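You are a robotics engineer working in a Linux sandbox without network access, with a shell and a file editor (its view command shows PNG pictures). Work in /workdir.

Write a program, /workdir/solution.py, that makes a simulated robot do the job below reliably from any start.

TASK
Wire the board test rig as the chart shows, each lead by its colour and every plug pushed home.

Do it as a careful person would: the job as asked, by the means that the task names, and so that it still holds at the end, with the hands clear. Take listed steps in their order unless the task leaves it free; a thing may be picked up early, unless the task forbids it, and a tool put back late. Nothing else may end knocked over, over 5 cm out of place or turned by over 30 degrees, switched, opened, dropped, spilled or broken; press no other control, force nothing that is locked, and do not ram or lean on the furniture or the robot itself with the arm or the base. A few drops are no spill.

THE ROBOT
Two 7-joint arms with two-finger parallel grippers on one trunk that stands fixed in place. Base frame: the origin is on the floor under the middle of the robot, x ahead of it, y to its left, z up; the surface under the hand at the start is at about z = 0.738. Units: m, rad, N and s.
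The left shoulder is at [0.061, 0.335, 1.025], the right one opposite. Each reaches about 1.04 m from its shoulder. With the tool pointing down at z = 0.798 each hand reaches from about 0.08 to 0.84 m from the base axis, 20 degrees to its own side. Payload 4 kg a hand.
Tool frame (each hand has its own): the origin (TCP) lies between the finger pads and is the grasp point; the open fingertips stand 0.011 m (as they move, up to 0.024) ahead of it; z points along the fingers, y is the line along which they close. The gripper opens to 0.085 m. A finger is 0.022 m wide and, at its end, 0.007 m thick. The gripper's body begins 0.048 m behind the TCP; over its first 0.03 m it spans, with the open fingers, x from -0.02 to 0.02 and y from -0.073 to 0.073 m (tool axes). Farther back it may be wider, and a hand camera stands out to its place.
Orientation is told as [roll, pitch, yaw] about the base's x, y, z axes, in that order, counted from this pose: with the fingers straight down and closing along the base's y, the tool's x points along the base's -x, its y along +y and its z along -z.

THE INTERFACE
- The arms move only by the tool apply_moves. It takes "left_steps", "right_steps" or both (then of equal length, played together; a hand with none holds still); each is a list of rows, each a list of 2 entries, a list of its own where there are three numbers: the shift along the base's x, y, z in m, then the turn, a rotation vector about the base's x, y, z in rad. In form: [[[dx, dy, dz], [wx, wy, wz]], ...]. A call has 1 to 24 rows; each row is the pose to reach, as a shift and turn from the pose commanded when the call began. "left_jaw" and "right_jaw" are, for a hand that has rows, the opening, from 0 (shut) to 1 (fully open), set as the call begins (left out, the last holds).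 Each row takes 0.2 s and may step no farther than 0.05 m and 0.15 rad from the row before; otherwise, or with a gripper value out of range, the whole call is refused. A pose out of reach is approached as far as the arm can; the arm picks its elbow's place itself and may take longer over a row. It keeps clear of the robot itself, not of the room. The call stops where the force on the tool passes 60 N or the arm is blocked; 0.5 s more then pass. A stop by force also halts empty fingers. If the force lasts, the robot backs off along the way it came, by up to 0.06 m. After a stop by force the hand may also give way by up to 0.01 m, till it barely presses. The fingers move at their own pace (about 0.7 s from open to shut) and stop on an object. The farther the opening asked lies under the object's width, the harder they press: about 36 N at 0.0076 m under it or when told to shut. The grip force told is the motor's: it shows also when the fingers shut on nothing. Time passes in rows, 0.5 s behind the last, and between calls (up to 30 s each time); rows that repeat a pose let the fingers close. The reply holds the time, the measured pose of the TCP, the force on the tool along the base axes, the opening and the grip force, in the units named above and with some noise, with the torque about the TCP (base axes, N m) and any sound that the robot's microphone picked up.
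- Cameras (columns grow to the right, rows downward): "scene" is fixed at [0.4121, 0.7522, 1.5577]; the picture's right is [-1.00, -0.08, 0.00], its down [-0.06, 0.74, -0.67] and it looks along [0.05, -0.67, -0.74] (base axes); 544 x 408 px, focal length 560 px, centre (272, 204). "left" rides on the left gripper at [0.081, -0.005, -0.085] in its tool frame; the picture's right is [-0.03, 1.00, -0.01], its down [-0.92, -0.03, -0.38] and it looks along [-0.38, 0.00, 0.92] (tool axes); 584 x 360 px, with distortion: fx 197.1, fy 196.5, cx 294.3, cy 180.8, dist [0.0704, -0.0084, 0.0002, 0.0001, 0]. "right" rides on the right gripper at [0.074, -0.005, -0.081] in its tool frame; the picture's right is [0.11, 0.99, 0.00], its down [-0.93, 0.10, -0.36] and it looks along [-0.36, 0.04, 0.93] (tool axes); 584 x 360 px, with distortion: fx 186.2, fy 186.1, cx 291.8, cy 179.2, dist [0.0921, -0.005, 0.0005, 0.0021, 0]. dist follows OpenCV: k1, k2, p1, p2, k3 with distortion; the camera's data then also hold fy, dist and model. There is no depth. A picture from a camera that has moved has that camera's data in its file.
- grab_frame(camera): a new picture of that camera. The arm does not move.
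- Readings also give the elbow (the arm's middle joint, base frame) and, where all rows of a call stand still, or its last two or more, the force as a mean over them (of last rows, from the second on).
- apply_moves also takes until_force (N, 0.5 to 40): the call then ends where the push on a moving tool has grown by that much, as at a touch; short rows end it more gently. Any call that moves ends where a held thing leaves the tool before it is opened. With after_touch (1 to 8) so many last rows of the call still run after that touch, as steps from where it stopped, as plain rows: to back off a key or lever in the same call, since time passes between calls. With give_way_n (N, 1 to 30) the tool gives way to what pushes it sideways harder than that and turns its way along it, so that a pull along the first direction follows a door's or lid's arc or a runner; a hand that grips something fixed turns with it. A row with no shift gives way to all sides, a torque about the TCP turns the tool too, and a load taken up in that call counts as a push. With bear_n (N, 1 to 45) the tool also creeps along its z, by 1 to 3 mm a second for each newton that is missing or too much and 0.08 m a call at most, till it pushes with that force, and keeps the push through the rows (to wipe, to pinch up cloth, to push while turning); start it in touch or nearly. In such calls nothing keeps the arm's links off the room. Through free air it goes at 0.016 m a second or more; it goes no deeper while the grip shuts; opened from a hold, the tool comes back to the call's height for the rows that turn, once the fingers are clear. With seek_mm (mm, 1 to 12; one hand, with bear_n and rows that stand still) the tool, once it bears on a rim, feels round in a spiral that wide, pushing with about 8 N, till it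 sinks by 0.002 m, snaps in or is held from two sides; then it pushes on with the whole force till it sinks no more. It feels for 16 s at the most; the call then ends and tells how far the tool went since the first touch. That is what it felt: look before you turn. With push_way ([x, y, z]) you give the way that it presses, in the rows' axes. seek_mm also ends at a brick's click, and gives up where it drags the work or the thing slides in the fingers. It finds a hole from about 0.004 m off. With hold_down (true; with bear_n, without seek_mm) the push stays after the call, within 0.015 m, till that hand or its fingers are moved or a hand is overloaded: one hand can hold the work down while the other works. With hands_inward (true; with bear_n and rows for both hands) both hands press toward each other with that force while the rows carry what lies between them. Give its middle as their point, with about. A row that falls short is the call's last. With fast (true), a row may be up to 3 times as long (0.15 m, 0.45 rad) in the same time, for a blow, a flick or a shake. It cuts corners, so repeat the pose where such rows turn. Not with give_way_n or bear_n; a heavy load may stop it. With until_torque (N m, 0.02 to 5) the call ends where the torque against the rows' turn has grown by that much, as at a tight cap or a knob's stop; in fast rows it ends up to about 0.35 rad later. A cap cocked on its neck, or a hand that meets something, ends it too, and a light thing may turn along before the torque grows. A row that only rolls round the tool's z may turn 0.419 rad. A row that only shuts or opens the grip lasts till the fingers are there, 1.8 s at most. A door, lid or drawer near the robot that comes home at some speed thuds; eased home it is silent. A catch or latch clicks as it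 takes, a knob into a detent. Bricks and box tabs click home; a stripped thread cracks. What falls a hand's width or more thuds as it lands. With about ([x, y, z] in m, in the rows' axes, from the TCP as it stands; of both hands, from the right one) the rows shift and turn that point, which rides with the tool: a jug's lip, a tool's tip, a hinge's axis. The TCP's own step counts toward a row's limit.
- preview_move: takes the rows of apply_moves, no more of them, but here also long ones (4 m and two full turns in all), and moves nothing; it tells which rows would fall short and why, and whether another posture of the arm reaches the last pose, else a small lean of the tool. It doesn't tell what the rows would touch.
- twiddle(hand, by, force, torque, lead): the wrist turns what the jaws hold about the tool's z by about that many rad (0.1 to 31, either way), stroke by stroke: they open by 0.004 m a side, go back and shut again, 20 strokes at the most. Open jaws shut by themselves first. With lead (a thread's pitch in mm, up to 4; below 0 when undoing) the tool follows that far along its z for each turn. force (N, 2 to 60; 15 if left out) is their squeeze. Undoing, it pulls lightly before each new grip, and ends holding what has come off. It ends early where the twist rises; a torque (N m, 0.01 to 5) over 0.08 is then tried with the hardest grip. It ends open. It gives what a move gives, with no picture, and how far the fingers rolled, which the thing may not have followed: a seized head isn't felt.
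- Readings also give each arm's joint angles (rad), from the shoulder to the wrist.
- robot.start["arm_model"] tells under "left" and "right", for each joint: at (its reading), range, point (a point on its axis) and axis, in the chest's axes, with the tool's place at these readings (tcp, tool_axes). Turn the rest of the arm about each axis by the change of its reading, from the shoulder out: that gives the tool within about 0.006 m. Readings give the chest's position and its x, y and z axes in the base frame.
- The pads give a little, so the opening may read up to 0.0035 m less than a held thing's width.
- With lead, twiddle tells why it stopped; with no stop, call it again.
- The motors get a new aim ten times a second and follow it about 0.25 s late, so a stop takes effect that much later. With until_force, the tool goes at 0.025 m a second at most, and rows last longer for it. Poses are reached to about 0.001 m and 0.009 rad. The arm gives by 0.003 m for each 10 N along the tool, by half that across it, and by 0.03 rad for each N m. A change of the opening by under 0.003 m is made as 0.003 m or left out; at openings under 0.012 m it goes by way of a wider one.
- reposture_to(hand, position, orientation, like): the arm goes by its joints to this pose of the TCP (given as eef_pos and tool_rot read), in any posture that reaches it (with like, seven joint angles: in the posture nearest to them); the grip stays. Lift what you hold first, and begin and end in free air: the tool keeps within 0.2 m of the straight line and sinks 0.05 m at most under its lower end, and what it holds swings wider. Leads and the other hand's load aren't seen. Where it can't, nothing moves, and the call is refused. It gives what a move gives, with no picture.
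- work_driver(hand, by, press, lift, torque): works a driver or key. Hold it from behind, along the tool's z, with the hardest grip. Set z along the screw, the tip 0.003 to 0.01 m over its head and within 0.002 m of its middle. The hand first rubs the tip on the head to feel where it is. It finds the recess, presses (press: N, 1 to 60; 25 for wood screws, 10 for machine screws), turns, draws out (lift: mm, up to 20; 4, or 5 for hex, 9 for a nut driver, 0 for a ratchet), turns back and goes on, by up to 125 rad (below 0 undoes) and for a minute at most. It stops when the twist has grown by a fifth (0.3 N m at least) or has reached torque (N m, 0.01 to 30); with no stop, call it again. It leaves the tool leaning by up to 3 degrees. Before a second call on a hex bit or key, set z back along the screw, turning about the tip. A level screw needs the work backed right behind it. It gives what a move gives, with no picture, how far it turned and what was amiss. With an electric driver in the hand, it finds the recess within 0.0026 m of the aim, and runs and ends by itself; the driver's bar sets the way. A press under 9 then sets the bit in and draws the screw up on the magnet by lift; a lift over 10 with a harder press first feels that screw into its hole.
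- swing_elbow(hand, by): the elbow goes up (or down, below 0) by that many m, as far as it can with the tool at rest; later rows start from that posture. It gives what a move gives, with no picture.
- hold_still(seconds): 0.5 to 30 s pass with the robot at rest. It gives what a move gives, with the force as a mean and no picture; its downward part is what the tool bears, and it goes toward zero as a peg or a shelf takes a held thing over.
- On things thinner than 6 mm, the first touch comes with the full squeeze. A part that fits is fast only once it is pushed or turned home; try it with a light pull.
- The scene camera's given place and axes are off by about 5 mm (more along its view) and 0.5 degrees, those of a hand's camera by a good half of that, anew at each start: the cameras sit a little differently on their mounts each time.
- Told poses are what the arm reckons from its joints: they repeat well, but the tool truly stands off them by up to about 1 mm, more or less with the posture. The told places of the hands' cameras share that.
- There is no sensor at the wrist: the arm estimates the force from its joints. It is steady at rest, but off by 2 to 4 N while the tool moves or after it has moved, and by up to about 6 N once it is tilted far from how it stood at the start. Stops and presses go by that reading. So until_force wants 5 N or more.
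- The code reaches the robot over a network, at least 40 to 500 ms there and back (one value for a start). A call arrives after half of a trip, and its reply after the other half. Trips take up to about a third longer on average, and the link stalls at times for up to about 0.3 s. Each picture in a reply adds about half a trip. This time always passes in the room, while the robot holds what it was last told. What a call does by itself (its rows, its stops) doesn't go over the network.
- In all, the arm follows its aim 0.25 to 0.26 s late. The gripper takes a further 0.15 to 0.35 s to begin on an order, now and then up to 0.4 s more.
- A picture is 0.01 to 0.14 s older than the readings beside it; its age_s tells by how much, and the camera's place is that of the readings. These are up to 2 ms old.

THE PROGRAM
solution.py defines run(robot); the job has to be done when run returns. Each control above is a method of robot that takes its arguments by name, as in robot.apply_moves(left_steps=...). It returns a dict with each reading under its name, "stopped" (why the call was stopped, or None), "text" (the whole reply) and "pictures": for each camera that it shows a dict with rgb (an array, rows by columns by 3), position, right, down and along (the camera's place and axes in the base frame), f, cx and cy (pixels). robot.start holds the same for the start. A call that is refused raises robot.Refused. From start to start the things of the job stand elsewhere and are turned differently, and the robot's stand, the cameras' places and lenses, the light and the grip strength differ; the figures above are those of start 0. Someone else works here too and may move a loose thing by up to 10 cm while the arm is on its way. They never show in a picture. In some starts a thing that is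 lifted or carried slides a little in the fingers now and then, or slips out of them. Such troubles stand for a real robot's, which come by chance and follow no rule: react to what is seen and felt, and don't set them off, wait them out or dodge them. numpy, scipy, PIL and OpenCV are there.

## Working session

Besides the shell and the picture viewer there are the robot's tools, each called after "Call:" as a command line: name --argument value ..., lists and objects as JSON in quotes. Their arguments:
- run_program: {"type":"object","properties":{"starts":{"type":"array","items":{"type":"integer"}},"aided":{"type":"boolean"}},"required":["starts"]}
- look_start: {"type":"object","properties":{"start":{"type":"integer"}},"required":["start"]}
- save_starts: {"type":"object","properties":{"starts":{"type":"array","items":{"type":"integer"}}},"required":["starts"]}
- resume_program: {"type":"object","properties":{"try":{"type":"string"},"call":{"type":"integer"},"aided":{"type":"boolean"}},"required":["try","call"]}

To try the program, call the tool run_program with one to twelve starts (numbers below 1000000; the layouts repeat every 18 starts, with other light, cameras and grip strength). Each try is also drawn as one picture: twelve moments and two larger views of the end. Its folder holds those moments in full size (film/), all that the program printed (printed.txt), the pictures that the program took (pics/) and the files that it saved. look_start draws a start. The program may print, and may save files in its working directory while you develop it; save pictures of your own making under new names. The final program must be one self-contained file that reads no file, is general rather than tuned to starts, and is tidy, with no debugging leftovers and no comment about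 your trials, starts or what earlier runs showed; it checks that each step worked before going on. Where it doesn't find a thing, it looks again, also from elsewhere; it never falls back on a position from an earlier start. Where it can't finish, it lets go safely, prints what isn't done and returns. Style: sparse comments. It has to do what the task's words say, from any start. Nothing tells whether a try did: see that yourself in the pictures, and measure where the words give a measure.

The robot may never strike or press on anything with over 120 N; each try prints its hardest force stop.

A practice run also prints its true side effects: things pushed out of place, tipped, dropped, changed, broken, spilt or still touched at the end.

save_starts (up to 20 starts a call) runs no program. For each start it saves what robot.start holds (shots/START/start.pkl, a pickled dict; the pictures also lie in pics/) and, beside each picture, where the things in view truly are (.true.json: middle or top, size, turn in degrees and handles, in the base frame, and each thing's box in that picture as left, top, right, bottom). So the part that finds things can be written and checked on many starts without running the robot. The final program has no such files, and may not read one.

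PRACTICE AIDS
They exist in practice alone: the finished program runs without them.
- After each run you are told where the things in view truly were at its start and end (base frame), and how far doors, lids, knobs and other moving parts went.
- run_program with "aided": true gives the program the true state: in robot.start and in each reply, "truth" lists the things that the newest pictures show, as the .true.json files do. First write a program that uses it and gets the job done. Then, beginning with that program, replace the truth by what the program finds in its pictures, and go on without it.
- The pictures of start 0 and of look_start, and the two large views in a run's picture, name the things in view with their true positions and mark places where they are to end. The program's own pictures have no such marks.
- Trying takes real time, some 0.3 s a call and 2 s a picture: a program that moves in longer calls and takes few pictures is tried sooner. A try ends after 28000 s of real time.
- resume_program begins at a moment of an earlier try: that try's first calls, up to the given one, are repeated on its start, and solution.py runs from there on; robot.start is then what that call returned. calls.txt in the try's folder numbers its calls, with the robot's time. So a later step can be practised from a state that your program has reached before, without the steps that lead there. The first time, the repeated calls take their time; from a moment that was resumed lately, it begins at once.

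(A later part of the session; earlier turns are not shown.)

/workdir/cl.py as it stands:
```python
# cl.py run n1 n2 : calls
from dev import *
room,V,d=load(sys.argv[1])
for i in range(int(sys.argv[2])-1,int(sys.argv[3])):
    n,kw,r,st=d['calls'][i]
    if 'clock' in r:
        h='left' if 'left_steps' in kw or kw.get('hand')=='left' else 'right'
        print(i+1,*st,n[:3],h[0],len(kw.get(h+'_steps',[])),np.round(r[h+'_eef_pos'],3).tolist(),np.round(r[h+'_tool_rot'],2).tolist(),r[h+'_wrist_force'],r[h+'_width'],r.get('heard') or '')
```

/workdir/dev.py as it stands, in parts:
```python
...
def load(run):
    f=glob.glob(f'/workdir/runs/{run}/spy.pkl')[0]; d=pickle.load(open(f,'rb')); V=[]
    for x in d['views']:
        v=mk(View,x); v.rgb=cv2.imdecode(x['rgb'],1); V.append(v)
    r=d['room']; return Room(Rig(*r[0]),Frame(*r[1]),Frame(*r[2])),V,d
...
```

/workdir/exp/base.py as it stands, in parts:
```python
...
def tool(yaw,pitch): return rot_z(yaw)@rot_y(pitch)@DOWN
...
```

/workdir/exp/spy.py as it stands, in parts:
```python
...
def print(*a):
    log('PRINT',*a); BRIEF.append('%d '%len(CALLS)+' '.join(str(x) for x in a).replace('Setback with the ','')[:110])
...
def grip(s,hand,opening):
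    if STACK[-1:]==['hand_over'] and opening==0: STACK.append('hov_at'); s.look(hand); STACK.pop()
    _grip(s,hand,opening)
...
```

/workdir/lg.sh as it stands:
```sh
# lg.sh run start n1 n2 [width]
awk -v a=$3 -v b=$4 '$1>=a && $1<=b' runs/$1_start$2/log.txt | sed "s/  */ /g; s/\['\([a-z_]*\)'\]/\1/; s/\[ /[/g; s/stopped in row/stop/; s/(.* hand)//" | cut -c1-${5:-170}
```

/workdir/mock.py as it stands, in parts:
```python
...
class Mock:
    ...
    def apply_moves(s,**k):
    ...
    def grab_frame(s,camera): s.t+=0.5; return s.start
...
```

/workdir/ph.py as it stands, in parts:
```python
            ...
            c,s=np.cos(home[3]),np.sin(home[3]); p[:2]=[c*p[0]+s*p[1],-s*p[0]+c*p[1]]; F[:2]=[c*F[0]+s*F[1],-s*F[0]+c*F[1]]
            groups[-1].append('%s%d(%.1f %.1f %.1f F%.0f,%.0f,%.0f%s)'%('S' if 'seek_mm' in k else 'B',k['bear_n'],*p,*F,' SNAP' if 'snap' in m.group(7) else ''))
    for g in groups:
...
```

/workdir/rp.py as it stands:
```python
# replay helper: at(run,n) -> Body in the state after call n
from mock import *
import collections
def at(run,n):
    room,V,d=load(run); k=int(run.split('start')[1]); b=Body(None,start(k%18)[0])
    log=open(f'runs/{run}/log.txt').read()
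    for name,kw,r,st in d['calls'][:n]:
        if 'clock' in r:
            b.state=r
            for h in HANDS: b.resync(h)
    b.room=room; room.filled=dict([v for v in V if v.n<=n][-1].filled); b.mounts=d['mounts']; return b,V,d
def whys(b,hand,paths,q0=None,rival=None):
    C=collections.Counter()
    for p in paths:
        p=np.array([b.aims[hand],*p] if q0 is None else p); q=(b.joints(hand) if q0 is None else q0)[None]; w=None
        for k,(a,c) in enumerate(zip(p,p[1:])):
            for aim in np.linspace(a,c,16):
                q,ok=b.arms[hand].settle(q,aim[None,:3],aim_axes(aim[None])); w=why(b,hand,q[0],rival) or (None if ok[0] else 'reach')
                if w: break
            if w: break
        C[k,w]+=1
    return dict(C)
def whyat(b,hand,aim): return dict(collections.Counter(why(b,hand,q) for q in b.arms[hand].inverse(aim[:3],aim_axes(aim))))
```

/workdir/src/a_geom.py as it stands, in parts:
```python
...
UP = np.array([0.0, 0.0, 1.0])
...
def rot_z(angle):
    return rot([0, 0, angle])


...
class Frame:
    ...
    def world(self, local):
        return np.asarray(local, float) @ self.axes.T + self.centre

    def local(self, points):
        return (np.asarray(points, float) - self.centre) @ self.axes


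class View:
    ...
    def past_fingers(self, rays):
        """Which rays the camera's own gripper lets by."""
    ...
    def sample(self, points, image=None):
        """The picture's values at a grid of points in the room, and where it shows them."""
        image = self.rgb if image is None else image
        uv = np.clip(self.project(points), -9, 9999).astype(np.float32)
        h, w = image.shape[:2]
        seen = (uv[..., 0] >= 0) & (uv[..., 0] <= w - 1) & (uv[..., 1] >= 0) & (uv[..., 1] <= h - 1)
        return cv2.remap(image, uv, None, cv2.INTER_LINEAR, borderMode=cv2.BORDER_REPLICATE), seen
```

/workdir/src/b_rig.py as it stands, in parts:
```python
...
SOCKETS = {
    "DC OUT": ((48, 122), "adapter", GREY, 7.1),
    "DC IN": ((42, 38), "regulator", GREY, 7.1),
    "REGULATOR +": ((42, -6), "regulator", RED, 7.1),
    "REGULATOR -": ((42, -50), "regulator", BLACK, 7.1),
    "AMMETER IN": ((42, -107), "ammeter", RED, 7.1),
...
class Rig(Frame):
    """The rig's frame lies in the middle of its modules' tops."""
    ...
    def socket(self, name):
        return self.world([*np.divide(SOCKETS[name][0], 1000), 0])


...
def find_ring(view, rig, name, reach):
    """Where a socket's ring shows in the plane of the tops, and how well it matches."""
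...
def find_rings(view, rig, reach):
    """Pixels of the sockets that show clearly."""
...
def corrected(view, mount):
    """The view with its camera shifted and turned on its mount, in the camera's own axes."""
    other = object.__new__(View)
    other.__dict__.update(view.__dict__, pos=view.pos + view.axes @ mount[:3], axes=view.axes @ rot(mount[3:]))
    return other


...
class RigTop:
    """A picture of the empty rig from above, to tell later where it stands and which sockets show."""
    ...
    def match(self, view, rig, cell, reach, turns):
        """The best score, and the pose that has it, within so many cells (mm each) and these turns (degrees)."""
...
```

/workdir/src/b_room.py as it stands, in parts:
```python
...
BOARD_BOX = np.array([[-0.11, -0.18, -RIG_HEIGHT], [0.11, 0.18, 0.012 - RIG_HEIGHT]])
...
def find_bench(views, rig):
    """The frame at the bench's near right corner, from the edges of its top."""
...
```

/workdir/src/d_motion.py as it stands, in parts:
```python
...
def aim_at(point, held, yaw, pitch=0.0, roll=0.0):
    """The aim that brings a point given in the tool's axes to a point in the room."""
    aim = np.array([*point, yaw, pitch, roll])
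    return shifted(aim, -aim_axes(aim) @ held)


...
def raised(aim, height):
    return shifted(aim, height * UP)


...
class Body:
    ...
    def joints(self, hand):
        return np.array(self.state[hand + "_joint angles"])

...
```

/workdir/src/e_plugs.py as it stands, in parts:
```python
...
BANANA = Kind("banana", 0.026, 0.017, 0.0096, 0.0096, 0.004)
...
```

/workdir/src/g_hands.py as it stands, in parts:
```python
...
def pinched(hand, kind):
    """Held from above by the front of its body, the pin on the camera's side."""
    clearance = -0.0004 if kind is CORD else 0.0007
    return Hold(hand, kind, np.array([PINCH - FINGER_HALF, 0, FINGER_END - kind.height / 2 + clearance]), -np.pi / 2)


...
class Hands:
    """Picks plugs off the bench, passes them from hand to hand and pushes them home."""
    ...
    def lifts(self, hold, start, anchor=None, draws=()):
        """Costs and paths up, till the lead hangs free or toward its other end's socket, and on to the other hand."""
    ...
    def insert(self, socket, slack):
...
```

View /workdir/tmp/a.png

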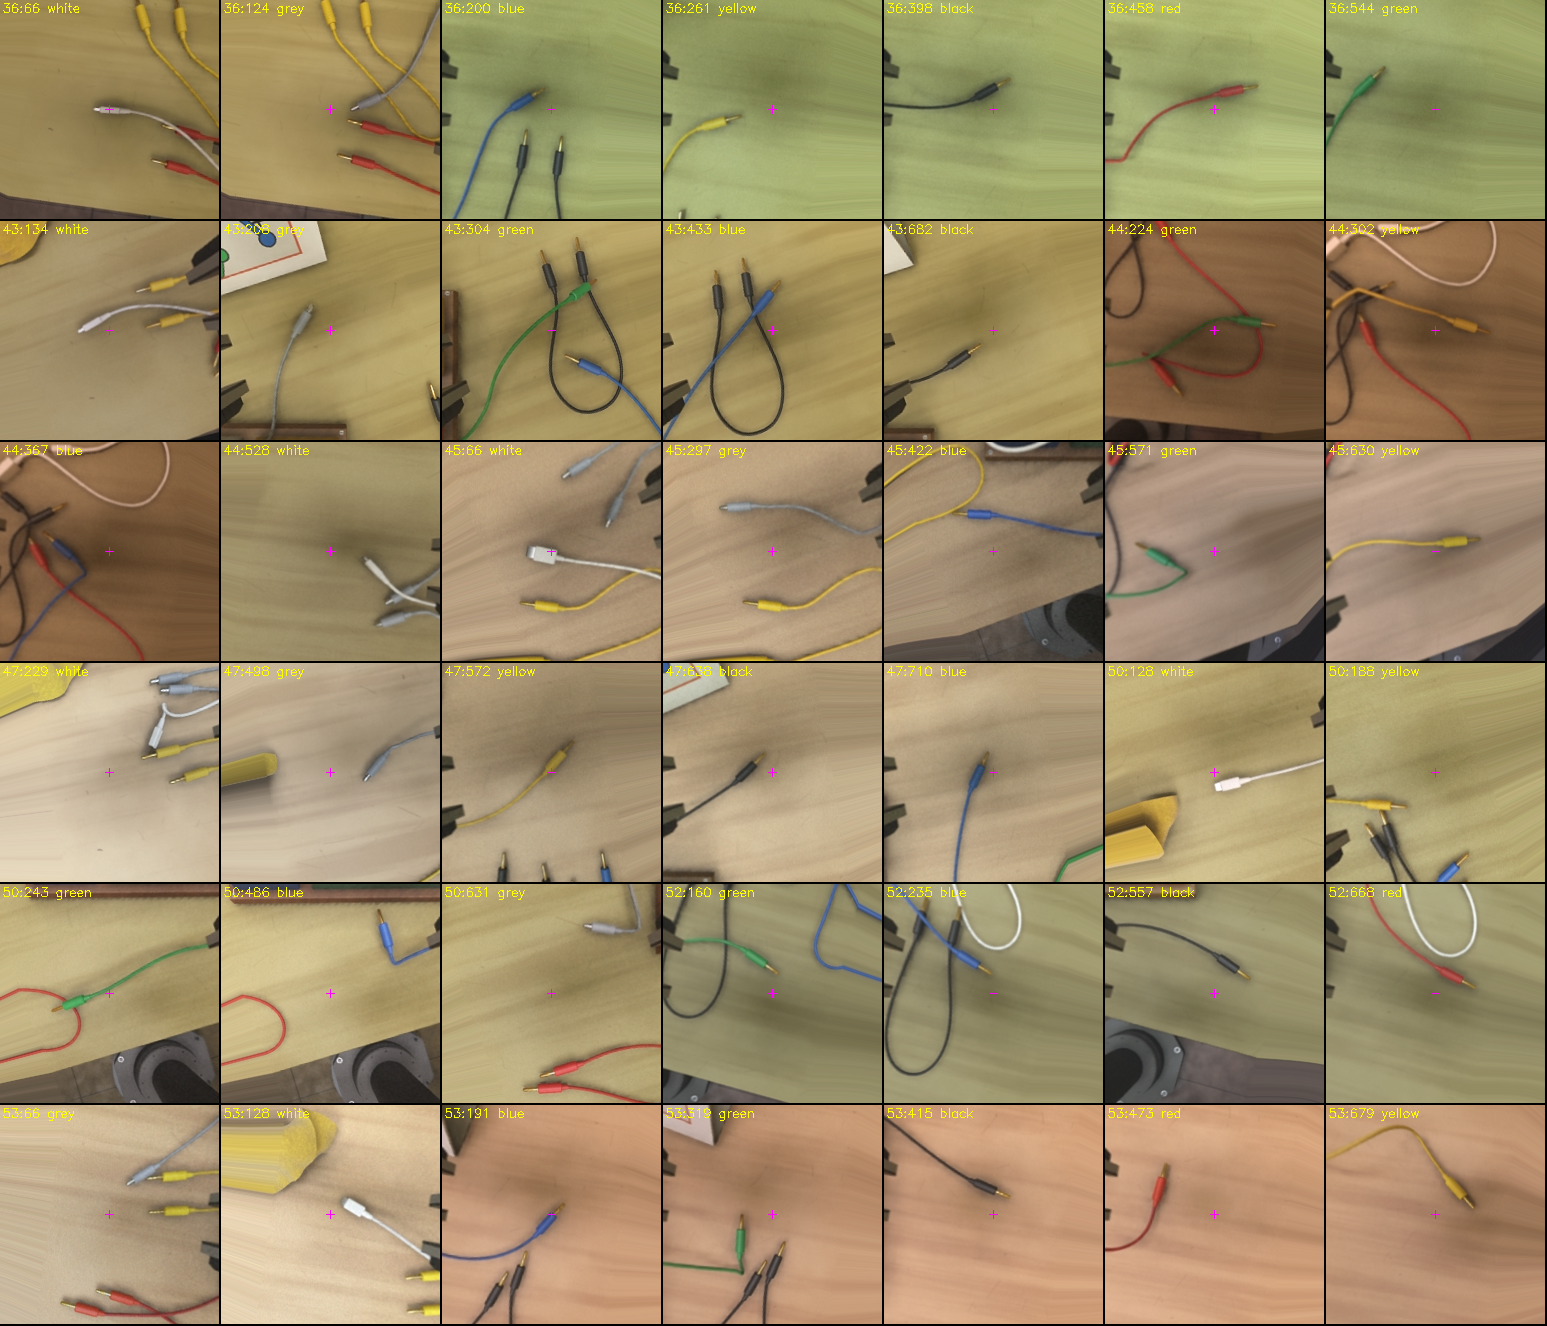

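```bash
cd /workdir && grep -E "left the tool|thud" runs/02[2-7]*/log.txt | sed 's/  */ /g; s/; the commanded.*//; s/runs.//; s/.log.txt//' | cut -c1-190; grep -h MOVED runs/02[3-7]*/log.txt | cut -c1-50 | awk '{ if ($0 ~ /[0-9][0-9]\.[0-9] /) print }' | head -20
```

```text
022_start0:43 94s ['pick'] left [0.7433 0.2589 0.8494] F [0.9 1. 0.9] w 0.0 stopped in row 5 (left hand): the held thing left the tool
022_start0:43 94s PRINT Setback with the grey lead: the left hand didn't get there: stopped in row 5 (left hand): the held thing left the tool
023_start0:745 1476s ['pick'] right [ 0.5128 -0.3986 0.8268] F [ 0.2 1.5 -1.2] w 0.0 stopped in row 3 (right hand): the held thing left the tool
023_start0:745 1476s PRINT Setback with the blue lead: the right hand didn't get there: stopped in row 3 (right hand): the held thing left the tool
023_start9:575 1010s ['pick'] right [ 0.4887 -0.3592 0.8441] F [ 0.1 0.2 -1. ] w 0.0091 stopped in row 3 (right hand): the held thing left the tool
023_start9:575 1010s PRINT Setback with the black lead: the right hand didn't get there: stopped in row 3 (right hand): the held thing left the tool
024_start16:65 115s [] left [0.529 0.3477 1.1062] F [-0.2 0.6 0.5] w 0.0 heard: thud, thud stopped in row 3 (left hand): the held thing left the tool
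025_start11:67 161s ['finish_lead'] right [ 0.3189 -0.1125 0.8675] F [ 2.2 -1.6 -1.2] w 0.0205 heard: thud
026_start16:353 808s ['finish_lead'] left [0.6269 0.0754 0.9472] F [-1.9 -0.1 0.4] w 0.0216 heard: pop, thud
027_start50:283 737s ['lay_aside'] left [0.6147 0.2232 1.013 ] F [ 3.1 -0.1 -1.1] w 0.0444 heard: thud stopped in row 6 (right hand): the held thing left the tool
027_start50:284 737s PRINT Setback with the green lead: the left hand didn't get there: stopped in row 6 (right hand): the held thing left the tool
027_start50:456 1197s ['hand_over'] right [ 0.62 -0.3197 1.0061] F [-2.3 -0.8 0.5] w 0.0304 heard: thud
027_start50:604 1561s ['pull'] left [0.4976 0.3911 1.1749] F [ 1.3 -0.4 -4.1] w 0.01 heard: thud
027_start52:43 109s ['pull'] right [ 0.7487 -0.1083 0.8262] F [ 0.2 -0.8 1.8] w 0.0 stopped in row 2 (right hand): the held thing left the tool
159 355s   rig [-24.1   3.7] 8.0 MOVED 
60 135s   rig [-15.7  34.4] 11.5 MOVED {'DC OUT': 
48 116s   rig [-19.6  33.4] 12.0 MOVED 
683 1769s   rig [-12.1  -9. ] -0.5 MOVED {'DC OUT'
```

```bash
cd /workdir && sed -i "s/F%.0f,%.0f,%.0f%s)'/F%.0f,%.0f,%.0f w%.0f%s)'/; s/\*p,\*F,/*p,*F,float(m.group(5))*1000,/" ph.py; for r in 025 026 027; do python3 ph.py "$r*" all | tr -d '\n' | sed 's/ *\([t0-9][0-9]\/[0-9]* \)/\n\1/g' | sed 's/  */ /g; s/p0.00//g' | grep "USB" | sort -k2 | cut -c1-175; done
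```

```text
t9/115 FLASHER USB 118 : S28(-4.2 -1.2 1.1 F-1,2,2 w9 SNAP)
11/514 FLASHER USB 517 : S28(-0.4 -0.6 0.9 F-1,0,-2 w9 SNAP)
t2/53 FLASHER USB 56 : S28(-0.1 0.1 3.5 F-2,1,7 w16) B45(-0.9 0.2 -3.0 F6,-1,36 w16 SNAP)
t3/567 FLASHER USB 570 : S28(-0.6 -1.2 5.0 F5,6,7 w9) B45(-0.8 -0.7 -0.7 F2,8,31 w9 SNAP)
t3/108 JIG USB 111 : S28(-4.5 0.7 4.8 F7,-5,11 w12) B45(-7.6 0.3 1.9 F2,-3,34 w12) S45(-10.8 0.2 1.5 F6,12,10 w12)
t2/110 JIG USB 113 : S28(1.9 -1.0 3.1 F-4,1,6 w12) B45(0.3 -0.6 -3.0 F1,5,29 w12 SNAP)
t0/184 JIG USB 188 : S28(3.7 -0.0 4.1 F-4,4,7 w12) B45(6.3 -0.2 0.5 F-2,4,34 w12) S45(7.8 0.9 1.1 F-5,-7,8 w12)
11/488 JIG USB 492 : S28(-0.0 0.1 -0.9 F-1,-1,-0 w7 SNAP)
t3/504 JIG USB 507 : S28(-2.7 -0.1 2.2 F1,1,7 w7) B45(-2.6 0.3 -2.1 F5,-4,30 w7 SNAP)
t3/529 JIG USB 532 : S28(-1.1 -0.6 3.3 F2,4,7 w7) B45(-1.4 -0.1 -1.0 F4,-4,30 w7 SNAP)
t9/91 JIG USB 94 : S28(-0.4 0.0 -0.6 F-0,-1,4 w12 SNAP)
53/112 FLASHER USB 116 : B8(0.4 -0.7 9.5 F1,-1,1 w16) S10(0.5 1.0 4.5 F1,-2,4 w16) B28(0.5 0.9 -0.5 F-0,1,23 w16 SNAP)
50/116 FLASHER USB 119 : B8(0.2 -0.2 7.0 F1,0,5 w16) B28(0.2 0.1 -0.2 F-2,1,20 w16 SNAP)
43/119 FLASHER USB 122 : B8(-0.7 -0.2 9.0 F-1,-2,4 w16) S10(-1.6 -0.1 5.8 F1,-1,8 w16) B28(-1.1 0.2 0.5 F2,0,23 w16 SNAP)
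47/216 FLASHER USB 219 : B8(-0.3 0.2 7.4 F-3,1,2 w9) B28(-0.3 0.2 0.5 F3,1,19 w9)
47/240 FLASHER USB 243 : B8(-0.6 -0.0 6.9 F-3,0,5 w9) B28(-1.2 -0.1 -0.7 F2,-1,19 w9 SNAP)
44/516 FLASHER USB 519 : B8(0.0 -0.1 7.4 F1,-2,1 w16) B28(0.1 0.6 -6.0 F6,-3,17 w16 SNAP)
36/53 FLASHER USB 56 : B8(0.0 -0.1 6.0 F2,-0,6 w16) B28(0.3 -0.2 -1.5 F4,-1,18 w16 SNAP)
45/83 FLASHER USB 86 : B8(-0.1 -0.1 8.7 F1,-0,6 w9) S10(-3.0 -0.8 4.5 F1,0,7 w9) B28(-3.0 -0.6 -0.7 F4,-0,21 w9 SNAP)
47/117 JIG USB 120 : B8(-0.1 0.4 6.6 F2,1,7 w12) S10(1.4 0.3 4.4 F-3,8,6 w12) B28(1.5 0.5 1.8 F-2,-2,24 w12) 130 : B8(1.6 -2.6 5.9 F1,1,8 w12) S10(4.4 0.9 3.0 F-5,3,8 w12) B34
50/142 JIG USB 145 : B8(-0.4 -0.6 5.7 F4,-3,2 w7) S10(-2.1 0.0 1.6 F2,-2,-0 w7) B28(-2.0 0.1 -1.4 F8,-6,24 w7 SNAP)
53/144 JIG USB 147 : B8(0.7 -0.1 7.3 F-1,1,7 w7) S10(-2.5 -0.4 5.2 F13,3,5 w7) B28(-1.8 -0.3 0.5 F-2,6,26 w7 SNAP)
43/149 JIG USB 152 : B8(0.2 -0.8 6.5 F1,-1,5 w12) S10(3.3 1.2 3.3 F-9,-5,7 w12) B28(3.3 0.0 -0.1 F-1,6,24 w12 SNAP)
47/275 JIG USB 278 : B8(-0.6 0.6 12.1 F-0,1,9 w7) S10(-3.0 0.9 9.4 F5,-1,8 w7) B28(-3.3 1.3 8.2 F4,1,26 w7) 287 : B8(0.3 2.5 9.0 F-2,4,8 w7) S10(9.6 1.0 4.3 F-1,-1,-0 w7) B34(
47/364 JIG USB 367 : B8(-0.2 -0.2 7.3 F0,0,7 w12) S10(-4.6 -1.7 5.0 F6,5,11 w12) B28(-4.5 -1.1 3.3 F1,4,23 w12)
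44/542 JIG USB 545 : B8(0.6 -0.4 5.6 F1,2,6 w12) S10(3.4 -1.6 2.0 F8,13,14 w12) B28(2.5 -1.3 -1.7 F3,5,22 w12 SNAP)
45/53 JIG USB 56 : B8(0.7 0.1 5.1 F3,1,7 w12) B28(-0.3 0.2 -0.6 F3,0,19 w12 SNAP)
47/55 JIG USB 58 : B8(0.1 0.5 5.7 F-0,-0,6 w12) S10(2.9 0.3 3.2 F-11,4,8 w12) B28(2.8 0.1 1.0 F-4,1,25 w12) 67 : B8(1.1 0.4 4.2 F-0,-1,8 w12) S10(3.6 -1.1 2.9 F1,-1,1 w12) B34
36/80 JIG USB 83 : B8(0.8 -0.3 5.0 F1,-0,7 w12) B28(0.1 0.1 -0.7 F4,4,24 w12 SNAP)Traceback (most recent call last):
  File "/workdir/ph.py", line 15, in <module>
    p=(np.array(m.group(3).split(),float)-home[:3])*1000; F=np.array(m.group(4).split(),float); k=eval(m.group(6))
                                          ^^^^
NameError: name 'home' is not defined
```

```bash
cd /workdir && sed -n '/^def agreement/,/^def find_rings/p' src/b_rig.py | head -75; cat > tmp/q.py <<'EOF'
import sys; sys.path.insert(0,'/workdir')
from dev import *
for f in sorted(glob.glob('runs/027*/spy.pkl')):
    run=f.split('/')[1]; room,V,d=load(run); rig0=Rig(*[v for v in V if v.tag=='look_around'][0].rig)
    S=[corrected(v,d['mounts'][v.camera]) for v in V if v.tag=='survey' and v.camera!='scene'][-10:-1]
    S=[v for v in S if len(find_rings(v,rig0,0.004))>=4]; T=RigTop(S,rig0); out=[]
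    for v in V:
        if v.tag!='insert': continue
        rig=Rig(*v.rig); name=min(SOCKETS,key=lambda n:np.linalg.norm((rig.socket(n)-v.tool[0]-v.tool[1]@v.hold[2])[:2]))
        ring,sc=find_ring(v,rig,name,0.006)
        near,far=[T.match(v,s,1,7,np.arange(-2,2.1,.5)) for s in (rig,T.match(v,rig,5,30,np.arange(-39,40,3))[1])]
        dn=(near[1].socket(name)-rig.socket(name))[:2]*1000; dr=(ring-rig.socket(name))[:2]*1000
        if sc<0.75 or near[0]<0.7 or far[0]>near[0]+0.01 or np.linalg.norm(dn-dr)>1.5: print(run[-2:],v.n,name,'ring %.2f'%sc,dr.round(1),'near %.2f'%near[0],dn.round(1),'far %.2f'%far[0],(np.linalg.norm(far[1].centre-rig.centre)*1000).round())
        out.append(near[0])
    print(run,len(out),np.percentile(out,[0,50,100]).round(2))
EOF
python3 tmp/q.py
```

```text
def agreement(image, seen, pattern, known):
    """Correlation of a colour pattern with a picture at every shift, over what both show, and how many cells that is."""
    def slide(a, b):
        return cv2.matchTemplate((a * seen).astype(np.float32), (b * known).astype(np.float32), cv2.TM_CCORR)

    count = np.maximum(slide(1, 1), 1)
    product, own, wanted = 0, slide((image ** 2).sum(-1), 1), slide(1, (pattern ** 2).sum(-1))
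    for a, b in zip(cv2.split(image), cv2.split(pattern)):
        sum_a, sum_b = slide(a, 1), slide(1, b)
        product, own, wanted = product + slide(a, b) - sum_a * sum_b / count, own - sum_a ** 2 / count, wanted - sum_b ** 2 / count
    return product / np.sqrt((np.abs(own) + 0.002 * count) * (np.abs(wanted) + 0.002 * count)), count


class RigTop:
    """A picture of the empty rig from above, to tell later where it stands and which sockets show."""

    def __init__(self, views, rig):
        grid = plane_grid(0, 0.1, 0.17, 0.001)
        x, y, _ = grid.transpose(2, 0, 1) * 1000
        faces = np.any([(x0 < x) & (x < x1) & (y0 < y) & (y < y1) for (x0, x1, y0, y1), _ in MODULES.values()], 0)
        self.image, weights = np.zeros(grid.shape, np.float32), np.zeros(x.shape)
        for view in views:
            image, seen = self.flat(view, rig.world(grid))
            if (seen & faces & (weights > 0)).any():
                image -= np.median((image - self.image)[seen & faces & (weights > 0)], 0)
            weight = seen * faces * ((view.pos[2] - rig.top) / ((rig.world(grid) - view.pos) ** 2).sum(-1)) ** 6
            weights += weight
            self.image += (image - self.image) * (weight / np.maximum(weights, 1e-9))[..., None]
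        self.known = weights > 0

    @staticmethod
    def flat(view, points):
        rgb, seen = view.sample(points)
        return log_colour(rgb) - np.float32([4.8, 0, 0]), seen & view.past_fingers(points - view.pos)

    def match(self, view, rig, cell, reach, turns):
        """The best score, and the pose that has it, within so many cells (mm each) and these turns (degrees)."""
        pattern, best = cv2.blur(self.image, (cell, cell))[::cell, ::cell], (0.0, rig)
        for yaw in rig.yaw + np.radians(turns):
            points = plane_grid(rig.centre, 0.1 + reach * cell / 1000, 0.17 + reach * cell / 1000, cell / 1000, yaw)
            score, count = agreement(*self.flat(view, points), pattern, self.known[::cell, ::cell])
            at, value = peak(score * np.minimum(count * cell ** 2 / 9000, 1))
            if value > best[0]:
                best = value, Rig(*rig.centre + rot_z(yaw) @ [*(at - reach) * cell / 1000, 0], yaw)
        return best

    def locate(self, view, rig):
        """The rig's pose in a picture, or None."""
        near, far = [self.match(view, start, 1, 7, np.arange(-2, 2.1, 0.5))
                     for start in (rig, self.match(view, rig, 5, 30, np.arange(-39, 40, 3))[1])]
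        score, rig = far if far[0] > near[0] + 0.02 else near
        return rig if score > 0.62 else None

    def bareness(self, view, rig, name):
        """How much a socket looks as it did when empty, up to 1."""
        x, y = np.add(SOCKETS[name][0], (100, 170))
        around = np.s_[x - 9:x + 10, y - 9:y + 10]
        score, count = agreement(*self.flat(view, plane_grid(rig.socket(name), 0.012, 0.012, 0.001, rig.yaw)),
                                 self.image[around], self.known[around] & (np.hypot(*np.mgrid[-9:10, -9:10]) < 9.5))
        return (score * (count > 250)).max()
36 475 REGULATOR + ring 0.56 [0.4 0.6] near 0.70 [2.  0.7] far 0.70 2.0
027_start36 14 [0.7  0.85 0.95]
43 481 VOLTMETER + ring 0.75 [0.3 0.4] near 0.90 [0.2 0.1] far 0.90 0.0
027_start43 15 [0.72 0.87 0.93]
44 88 VOLTMETER + ring 0.52 [-1.3 -0.6] near 0.94 [-1.7 -0.6] far 0.94 2.0
44 415 AMMETER IN ring 0.31 [-3.8 -0.4] near 0.92 [-3.5 -1.3] far 0.92 3.0
44 518 FLASHER USB ring 0.72 [0.6 0.3] near 0.68 [ 1.  -0.1] far 0.68 1.0
44 581 AMMETER IN ring 0.34 [-2.  -0.7] near 0.91 [-1.6 -1.1] far 0.91 2.0
027_start44 12 [0.68 0.91 0.94]
45 85 FLASHER USB ring 0.71 [-0.8  0.5] near 0.85 [-0.7  1. ] far 0.85 1.0
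45 313 DC IN ring 0.71 [-3.2  1. ] near 0.65 [-3.2  1.3] far 0.66 3.0
45 648 BAT + ring 0.67 [0.4 1.6] near 0.86 [0.3 1.5] far 0.86 2.0
027_start45 15 [0.65 0.88 0.93]
027_start47 14 [0.75 0.89 0.95]
50 60 DC OUT ring 0.53 [-0.5  0.9] near 0.92 [-0.8  0.9] far 0.92 1.0
50 343 TEST - ring 0.61 [ 0.4 -0.5] near 0.85 [ 0.4 -0.6] far 0.86 1.0
50 372 VOLTMETER + ring 0.89 [ 0.6 -0.7] near 0.00 [0. 0.] far 0.67 10.0
50 374 VOLTMETER + ring 0.17 [5.7 5.1] near 0.50 [-6.  -2.8] far 0.53 12.0
50 459 VOLTMETER + ring 0.20 [2.1 1.5] near 0.91 [0.3 0.9] far 0.91 1.0
50 504 TEST + ring 0.48 [-1.   1.5] near 0.86 [-1.1  1.5] far 0.86 2.0
50 553 VOLTMETER + ring 0.92 [-0.1  0.8] near 0.61 [-3.2 -8.1] far 0.63 11.0
50 555 VOLTMETER + ring 0.18 [5.3 5.7] near 0.49 [-3.7 -3.4] far 0.48 4.0
50 618 DC OUT ring 0.47 [-1.   1.8] near 0.79 [-1.2  1.6] far 0.79 3.0
50 647 DC IN ring 0.86 [-1.   1.4] near 0.69 [-0.8  1.7] far 0.69 2.0
027_start50 17 [0.   0.83 0.93]
52 253 TEST + ring 0.53 [-1.6  0.1] near 0.85 [-1.   0.4] far 0.85 1.0
027_start52 8 [0.79 0.93 0.96]
53 431 BAT - ring 0.45 [0.1 0. ] near 0.82 [0.1 0.1] far 0.82 0.0
53 490 REGULATOR + ring 0.84 [ 0.9 -0. ] near 0.69 [ 1.  -0.2] far 0.69 1.0
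53 661 AMMETER OUT ring 0.73 [-1.8  0.6] near 0.79 [-1.3  0.3] far 0.79 4.0
53 663 AMMETER OUT ring 0.72 [-0.4  0.3] near 0.79 [0.  0.1] far 0.79 0.0
027_start53 16 [0.69 0.82 0.95]
```

```bash
cd /workdir && cat > tmp/q.py <<'EOF'
import sys; sys.path.insert(0,'/workdir')
from dev import *
for f in sorted(glob.glob('runs/02[67]*/spy.pkl')+glob.glob('runs/023*t1*/spy.pkl')+glob.glob('runs/022*23/spy.pkl')):
    run=f.split('/')[1]; room,V,d=load(run)
    S=[v for v in V if v.tag=='survey' and v.camera!='scene']; C=[]
    for v in S[:-1]:
        c=corrected(v,d['mounts'][v.camera]); c.tool,c.width=v.tool,v.width; C.append(c)
    L=[v for v in V if v.tag=='look_around']; rig0=Rig(*L[0].rig) if getattr(L[0],'rig',None) else room.rig
    y,x=np.mgrid[-0.05:0.05:0.01,0.6:0:-0.01]; P=room.bench.world(np.stack([x,y,0*x],-1))
    cov=lambda v:(v.sample(P)[1]&v.past_fingers(P-v.pos)).mean()
    best=sorted(C+[v for v in V if v.camera!='scene' and v.tag not in('survey','hov_at')],key=lambda v:-cov(v))[:6]
    T=find_bench(best+L[:2],rig0); out=[]
    t=time.time()
    for B in (room.bench,find_bench(C,rig0)): out.append('%s %.0f'%((T.local(B.world([0.1,0,0]))[:2]*1000-[100,0]).round(),np.degrees(B.yaw-T.yaw)))
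    print(run,len(C),np.round(sorted(map(cov,C))[-4:],1),out,'%.1fs'%(time.time()-t))
EOF
python3 tmp/q.py
```

```text
Traceback (most recent call last):
  File "/workdir/tmp/q.py", line 8, in <module>
    L=[v for v in V if v.tag=='look_around']; rig0=Rig(*L[0].rig) if getattr(L[0],'rig',None) else room.rig
                                                                             ~^^^
IndexError: list index out of range
```

```bash
cd /workdir && sed -i "s/if getattr(L\[0\],'rig',None)/if L and getattr(L[0],'rig',None)/" tmp/q.py && python3 tmp/q.py
```

```text
022_start23 15 [0.5 0.5 0.6 0.6] ['[ 0. 12.] 0', '[0. 6.] 0'] 5.3s
023_start1 13 [0.  0.  0.5 0.8] ['[-11.  15.] -1', '[-11.   9.] -1'] 4.1s
023_start10 11 [0.  0.5 0.5 0.6] ['[-371.   62.] -7', '[11. -1.] 1'] 3.7s
023_start11 13 [0.  0.  0.1 0.8] ['[6. 6.] 0', '[-5.  8.] -1'] 4.5s
026_start0 15 [0.2 0.7 0.7 0.7] ['[ 0. 12.] 0', '[0. 6.] 0'] 5.2s
026_start11 15 [0.  0.4 0.8 0.8] ['[  0. -12.] 0', '[-0. -6.] 0'] 4.8s
026_start16 15 [0.3 0.4 0.4 0.5] ['[2. 9.] 0', '[0. 6.] 0'] 5.1s
026_start2 15 [0.5 0.5 0.5 0.7] ['[-0. -0.] 0', '[-0.  6.] 0'] 4.8s
026_start3 15 [0.  0.5 0.9 0.9] ['[0. 6.] 0', '[0. 0.] 0'] 4.6s
026_start9 15 [0.  0.  0.7 0.7] ['[-3. -4.] 0', '[ 5. -7.] 1'] 5.0s
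027_start36 17 [0.  0.6 0.7 0.7] ['[-17.   8.] -1', '[0. 0.] 0'] 5.2s
027_start43 29 [0.3 0.6 0.6 0.6] ['[  0. -48.] 0', '[-0.  0.] 0'] 9.8s
027_start44 15 [0.1 0.4 0.9 0.9] ['[-16.   2.] -1', '[-0. -0.] 0'] 5.1s
027_start45 15 [0.  0.1 0.5 0.5] ['[-17.  -4.] -1', '[ 0. -0.] 0'] 5.1s
027_start47 15 [0.  0.  0.7 0.7] ['[-12. -10.] -1', '[-0. -0.] 0'] 4.4s
027_start50 15 [0.3 0.4 0.5 0.5] ['[-0. -0.] 0', '[-0. -0.] 0'] 5.1s
027_start52 15 [0.4 0.4 0.5 0.6] ['[-6. -0.] 0', '[ 0. -0.] 0'] 5.4s
027_start53 15 [0.1 0.5 0.8 0.8] ['[0. 6.] 0', '[-0.  0.] 0'] 4.5s
```

```bash
cd /workdir && sed -n '/def push_home/,/def unplug/p' old/src_w7a/g_hands.py; sed -n '/^def corrected/,/^def /p' src/b_rig.py | head -12; grep -h -o "the force on the tool changed.*" runs/027_start44/calls.txt | head -1; python3 - <<'EOF'
import glob,pickle
for f in sorted(glob.glob('/workdir/runs/02[67]*/spy.pkl')):
    d=pickle.load(open(f,'rb')); h=' '.join(str(c[2].get('heard') or '') for c in d['calls'])
    print(f[14:-8],h.count('snap'),h.count('pop'),len(d['views'][-1]['filled']),set(h.replace(',',' ').split()),end=' | ')
EOF
cat ed.py; cat mock.py | head -120
```

```text
    def push_home(self, home):
        """Feels for the socket and pushes; tells whether the plug snapped in."""
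        body, hand = self.body, self.hold.hand
        snaps = body.heard.count("snap")
        for options in ({"bear_n": 28, "seek_mm": 4}, {"bear_n": 45, "give_way_n": 2}, {"bear_n": 45, "seek_mm": 7}):
            body.move(hand, *[body.aims[hand]] * 4, push_way=[0, 0, -1], **options)
            body.unload(hand)
            if body.heard.count("snap") > snaps or body.aims[hand][2] < home[2] - 0.006:
                break
        return body.heard.count("snap") > snaps

    def unplug(self, socket):
def corrected(view, mount):
    """The view with its camera shifted and turned on its mount, in the camera's own axes."""
    other = object.__new__(View)
    other.__dict__.update(view.__dict__, pos=view.pos + view.axes @ mount[:3], axes=view.axes @ rot(mount[3:]))
    return other


def adjust(rig, shots):
026_start0 10 0 10 {'snap'} | 026_start11 10 0 10 {'snap'} | 026_start16 11 3 8 {'thud', 'snap', 'pop'} | 026_start2 14 0 14 {'snap'} | 026_start3 14 1 13 {'snap', 'pop'} | 026_start9 11 0 11 {'snap'} | 027_start36 14 0 14 {'snap'} | 027_start43 14 3 10 {'snap', 'pop'} | 027_start44 8 0 8 {'snap'} | 027_start45 11 2 9 {'snap', 'pop'} | 027_start47 11 1 10 {'snap', 'pop'} | 027_start50 10 3 7 {'thud', 'snap', 'pop'} | 027_start52 8 0 8 {'snap'} | 027_start53 14 0 14 {'snap'} | def sub(f,a,b,n=1):
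    f=f if '/' in f or f.endswith('.py') else __import__('glob').glob('/workdir/src/'+f+'_*.py')[0]
    t=open(f).read(); assert t.count(a)>=1 and (n==0 or t.count(a)==1),(f,a,t.count(a)); open(f,'w').write(t.replace(a,b))
def fn(f,name,new):
    """replace a def (any indent) by new text"""
    import re
    f=__import__('glob').glob('/workdir/src/'+f+'_*.py')[0]; t=open(f).read()
    m=re.search(r'^( *)def '+name+r'\(.*\n(?:\1 +.*\n|\n)*',t,flags=re.M); assert m,name
    old=m.group(0); tail=old[len(old.rstrip('\n')):]
    open(f,'w').write(t[:m.start()]+(new.strip('\n')+tail if new else '')+t[m.end():])
import os; os.environ['OMP_NUM_THREADS']=os.environ['OPENBLAS_NUM_THREADS']='1'
from dev import *
import f_survey,g_hands,h_job,traceback
VERB=0
ROOMS=pickle.load(open('rooms.pkl','rb'))
WIRING={'grey':['DC OUT','DC IN'],'red':['REGULATOR +','AMMETER IN'],'black':['REGULATOR -','BAT -'],'yellow':['AMMETER OUT','BAT +'],'green':['TEST -','VOLTMETER -'],'blue':['TEST +','VOLTMETER +'],'white':['FLASHER USB','JIG USB']}
def things(s):
    T=[]
    for k in (s%18,s%18+18):
        for f in glob.glob(f'/workdir/shots/{k}/pics/*.true.json'):
            d=json.load(open(f)); T+=d['things'] if isinstance(d,dict) else d
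    return T
class Mock:
    class Refused(Exception): pass
    def __init__(s,k):
        s.start=start(k)[0]; s.b=Body(None,s.start); s.q={h:s.b.joints(h) for h in HANDS}; s.told=dict(s.b.told); s.w={h:0.085 for h in HANDS}; s.t=0; s.rep=0; s.gw=0.0096; s.n=0; s.where=[]
    def reply(s,text=''):
        r={'stopped':None,'text':text,'clock':s.t}; s.n+=1
        for h in HANDS:
            P,_,R=s.b.arms[h].forward(s.q[h][None]); r[h+'_eef_pos']=P[0,7]; r[h+'_elbow']=P[0,3]; r[h+'_tool_rot']=Rotation.from_matrix(R[0]@DOWN).as_euler('xyz'); r[h+'_joint angles']=s.q[h]; r[h+'_width']=s.w[h]; r[h+'_wrist_force']=[0,0,0]
        return r
    def apply_moves(s,**k):
        text=''
        for h in HANDS:
            if h+'_jaw' in k: s.w[h]=k[h+'_jaw']*0.085 or (s.gw2 if s.w[other(h)]==s.gw else s.gw); s.t+=0.5
            p0,R0=s.told[h]; last=np.zeros(3),np.eye(3)
            for d,w in k.get(h+'_steps',[]):
                assert np.linalg.norm(d-last[0])<0.05 and np.linalg.norm(rotvec(rot(w)@last[1].T))<0.15; last=np.array(d),rot(w)
                s.told[h]=p0+d,rot(w)@R0; q,ok=s.b.arms[h].settle(s.q[h][None],*s.told[h],6); s.t+=0.2
                if not ok[0] or s.b.arms[h].slack(q)[0]<-0.01: text='out of reach'; s.told[h]=[x[0] for x in s.b.arms[h].forward(s.q[h][None])[::2]]; s.told[h][0]=s.told[h][0][7]; break
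                s.q[h]=q[0]
        s.t+=0.8; r=s.reply(text)
        if k.get('bear_n',0)>20: r['heard']='snap'; s.t+=5
        return r
    def reposture_to(s,hand,position,like,orientation):
        s.told[hand]=np.array(position),Rotation.from_euler('xyz',orientation).as_matrix()@DOWN
        s.where.append((s.n,[f.name for f in traceback.extract_stack() if f.name not in ('go','start_best','take_up','reposture_to','look_at','look_down')][-1],hand[0]))
        s.t+=np.abs(s.q[hand]-like).max()/0.33+1; s.rep+=1; s.q[hand]=s.b.arms[hand].settle(np.array([like]),*s.told[hand])[0][0]; return s.reply()
    def grab_frame(s,camera): s.t+=0.5; return s.start
def trial(k,seed=0):
    rng=np.random.default_rng(k+100*seed); m=Mock(k); rig,bench=ROOMS[k]; T=things(k)
    ch=[t for t in T if 'chart' in t['name']]
    chart=Frame(*bench.world([0.41,bench.local(rig.centre)[1],0])[:2],rig.table,bench.yaw+rng.uniform(-.2,.2))
    f_survey.spot_rig=lambda v:(1,rig); f_survey.settle_rig=lambda r,v:(rig,{h:np.zeros(6) for h in HANDS},[]); f_survey.RigTop=lambda *a:type('T',(),{'bareness':lambda *a:0})(); Room.follow_rig=lambda s,v:s.rig; f_survey.pale_tint=lambda *a:0; f_survey.find_bench=lambda *a:bench; f_survey.find_chart=lambda *a:chart; f_survey.read_chart=lambda *a:WIRING
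    room=Room(rig,bench,chart); P={}
    for c in ORDER:
        L=[t for t in T if t['name'].startswith(c) and 'lead' in t['name']]; P[c]=[]
        for t in truth(k):
            if t['name'].startswith(c) and L: P[c].append(Plug(c,kinds_of(c)[:2][-1],at_height(t['centre'],rig.table+0.005),unit(at_height(np.subtract(t['centre'],L[0]['centre']),0)),0.9))
        while not P[c]:
            p=rig.world([rng.uniform(-.15,.2),rng.uniform(.25,.48)*(1 if c in('grey','red','yellow') else -1),-0.045])
            if room.on_bench(p)>0.12 and room.distance(p+0.1*UP)>0.09 and p[0]<0.72: P[c].append(Plug(c,kinds_of(c)[rng.integers(len(kinds_of(c)[:2]))],p,rot_z(rng.uniform(0,6.3))[:,0],0.9))
    body=Body(m,m.start); J=[]
    def fp(g,colours):
        j=J[0]
        if j.colour and len(j.free_sockets(j.colour))==1:
            kd=[x for x in kinds_of(j.colour) if x.name!={'FLASHER USB':'slim','JIG USB':'wide'}.get(j.free_sockets(j.colour)[0])]
            return [Plug(j.colour,kd[rng.integers(len(kd))],at_height(j.loose_ends[j.colour],rig.table+0.005),rot_z(rng.normal()*0.7)@unit(at_height(j.loose_ends[j.colour]-rig.centre,0)),0.9)]
        return [p for c in colours for p in P[c]]
    def rf(g,p,*a): m.gw=p.kind.width; m.gw2=p.kind.height; return p
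    h_job.Ground=lambda *a:None; h_job.find_plugs=fp; h_job.refit=rf; h_job.finger_room=lambda g,p:(float(room.from_board(p.centre)<0.03)*.05,0.024); h_job.clutter=lambda g,G,c:(cv2.resize(rng.uniform(0,1,(8,14)),G.shape[1::-1])*0.04>rng.uniform(0,1,G.shape[:2]),np.zeros(G.shape[:2],bool)); g_hands.find_ring=lambda v,r,n,reach:(r.socket(n),1)
    t0=time.time()
    h_job.find_cords=lambda *a:[]
    def att(self,step):
        try: step()
        except Trouble as e:
            tb=traceback.extract_tb(sys.exc_info()[2]); print('\n  ',k,self.colour,e,[f'{f.name}' for f in tb[1:]],np.round(list(body.aims.values()),2).tolist() if VERB else '')
            if step.__name__ in('begin_lead','finish_lead') and 'forced' not in str(e):
                self.hands.hold=None; self.room.filled[self.free_sockets(self.colour)[0]]=self.colour
                if self.free_sockets(self.colour): self.room.filled[self.free_sockets(self.colour)[0]]=self.colour
            return False
        return True
    Job.attempt=att
    try:
        w=f_survey.survey(body); ts=m.t; J.append(Job(body,w)); J[0].work()
        print(k,'%.0fs r%d;'%(m.t,m.rep),flush=True,end=' ')
    except Trouble as e:
        tb=traceback.extract_tb(sys.exc_info()[2]); print(k,'FAIL',e,[f'{f.name}:{f.lineno}' for f in tb[1:]],np.round(list(body.aims.values()),2).tolist(),flush=True)
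if __name__=='__main__':
    for k in sys.argv[2:]: trial(int(k),int(sys.argv[1]))
def why(b,hand,q,rival=None):
    arm=b.arms[hand]; P,_,R=arm.forward(q[None]); C=spheres(P,R)[0]; g=b.room.distance(C)-ARM_RADII
    O=spheres(*b.arms[other(hand)].forward(b.joints(other(hand))[None])[::2])[0]; ap=np.linalg.norm(C[:,None]-O,axis=-1)-ARM_RADII-ARM_RADII[:,None]
    sl=np.minimum(q-arm.limits[:,0],arm.limits[:,1]-q)
    return 'room%d'%g.argmin() if g.min()<0 else 'j%d'%sl.argmin() if sl.min()<0 else 'other%d-%d'%np.unravel_index(ap.argmin(),ap.shape) if ap.min()<0.015 and rival is not False else None
```

```bash
cd /workdir && bash lg.sh 027 50 684 695 230 | head -12; python3 cl.py 027_start50 690 694; python3 cl.py 027_start45 118 123; cat > tmp/q.py <<'EOF'
import sys; sys.path.insert(0,'/workdir')
from rp import *
for run,n in (('027_start36',352),('027_start47',763)):
    b,V,d=at(run,n); H=Hands(b); hold=pinched('left',BANANA); print(b.aims['left'].round(2),b.joints('left'),b.aims['right'].round(2))
    print(whys(b,'left',list(H.lifts(hold,b.aims['left']))[1][::3]))
b,V,d=at('027_start53',360); rig=b.room.rig; grip=b.aims['left']; local = rig.local(grip[:3])
edge, outward = rig.world(np.clip(local, *BOARD_BOX)), rig.axes[:, 1] * np.sign(local[1])
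outs = [aim_at(edge + 0.35 * (np.cos(slope) * rot_z(turn) @ outward + np.sin(slope) * UP), hold.nose, grip[3], pitch) for slope, turn, pitch in product((0.6, 0.9), (0, -0.5, 0.5, -1, 1), (0.4, 0))]
print(grip.round(2),local.round(3),b.joints('left'),whys(b,'left',[[raised(grip,.04),o] for o in outs]))
EOF
python3 tmp/q.py; bash lg.sh 027 47 750 767 150
```

```text
685 1775s take 
685 1775s look_around
689 1781s take 
689 1781s unplug DC OUT
693 1797s unplug right [0.6486 0.2096 0.8226] F [-3. -0.7 4.3] w 0.01 
694 1801s unplug right [0.6479 0.2077 0.8236] F [-0.5 2. 4. ] w 0.01 stop 12 : the arm was blocked; the commanded pose is now the measured one
694 1801s Traceback (most recent call last):
690 unplug app l 10 [0.5, 0.56, 1.006] [0.0, 0.0, -1.57] [1.5, -1.0, -1.2] 0.0204 
691 unplug app r 12 [0.65, 0.209, 0.922] [0.0, 0.44, -2.08] [-2.3, -0.3, 1.9] 0.0204 
692 unplug app r 3 [0.65, 0.209, 0.823] [0.0, 0.44, -2.08] [-0.9, -0.9, 4.2] 0.0204 
693 unplug app r 1 [0.649, 0.21, 0.823] [-0.0, 0.44, -2.08] [-3.0, -0.7, 4.3] 0.01 
694 unplug app r 12 [0.648, 0.208, 0.824] [-0.01, 0.41, -2.09] [-0.5, 2.0, 4.0] 0.01 
118 unplug app l 12 [0.619, 0.48, 1.006] [0.0, -0.0, -1.57] [-2.1, 0.1, -2.4] 0.0196 
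119 unplug app r 22 [0.544, 0.08, 0.919] [-0.0, -0.0, -2.18] [0.0, -0.1, 2.6] 0.0196 
120 unplug app r 3 [0.544, 0.08, 0.82] [-0.0, -0.0, -2.19] [0.3, -1.2, -0.1] 0.0196 
121 unplug app r 1 [0.544, 0.08, 0.82] [-0.0, -0.0, -2.19] [0.3, -1.4, 0.6] 0.0 
123 clear_hands app l 1 [0.62, 0.48, 1.006] [0.0, -0.0, -1.57] [-1.7, 0.9, -1.8] 0.0316 
[0.5  0.32 0.76 4.17 0.   0.  ] [ 0.223  0.73   0.291  1.887 -0.36   0.574 -0.726] [ 0.61  0.15  0.94  1.46 -0.3   0.01]
{(3, 'j5'): 2, (4, 'other0-10'): 10, (3, 'j6'): 14, (3, 'other12-15'): 4, (4, 'other2-11'): 6}
[ 0.36  0.35  0.76  5.1   0.   -0.  ] [-0.3    0.616 -0.293  2.33   0.665  0.276 -2.548] [ 0.55  0.17  0.93 -5.04 -0.3  -0.  ]
{(4, 'other0-10'): 18, (2, 'j6'): 18}
[ 0.44  0.37  0.76  4.93 -0.   -0.  ] [ 0.049  0.259 -0.023] [-0.744  0.951 -0.995  2.053  1.143  0.846 -2.744] {(0, 'other15-15'): 20}
750 1731s pull left [0.3883 0.3949 0.8635] F [-1.1 -1.8 0.6] w 0.0097 stop 12 : the force on the tool changed by as much as was asked; the commanded p
750 1731s free_lead [0.359 0.353 0.7576 5.1012 0. 0. ]
753 1739s rig [-3.8 -2.1] 0.5 
756 1744s free_lead right [0.5555 0.1728 0.7772] F [1.9 2.2 -1.3] w 0.084 
757 1746s free_lead right [0.5546 0.1723 0.7789] F [11.4 12.1 -20.3] w 0.084 
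757 1746s pull [0.359 0.353 0.7976 5.1012 0. 0. ] [0.5104 0.5232 0.9611 5.1012 0.4 0. ]
767 1774s PRINT Setback with the red lead: the left arm finds no clear way on.
767 1774s clear_hands
```

```bash
cd /workdir && cat > solution.py <<'EOF'
import numpy as np
def run(robot):
    def P(t,r,h='right'): print(t,round(r['clock'],1),np.round(np.array(r[h+'_eef_pos'])*1000,1).tolist(),r[h+'_wrist_force'],(r['stopped'] or '')[:40])
    Z=[0,0,0]
    P('0',robot.start)
    P('up22',robot.apply_moves(right_steps=[[[0,0,0.00275*(i+1)],Z] for i in range(8)]))
    for s in (1,1,2,3): P('hold',robot.hold_still(seconds=s))
    P('rows',robot.apply_moves(right_steps=[[Z,Z]]*10))
    P('up10',robot.apply_moves(right_steps=[[[0,0,0.0025*(i+1)],Z] for i in range(4)]))
    P('hold',robot.hold_still(seconds=2))
    robot.grab_frame(camera='scene')
    r=robot.apply_moves(left_steps=[[[0,0,0.03],Z]]+[[[0.005*i,0.027*i,0.03+0.025*i],Z] for i in range(1,8)],until_force=16); P('pull',r,'left'); P('',r)
    robot.grab_frame(camera='scene')
    P('down',robot.apply_moves(right_steps=[[[0,0,-0.004*(i+1)],Z] for i in range(8)]))
    for s in (1,2): P('hold',robot.hold_still(seconds=s))
EOF
```

```text
(no output)
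```

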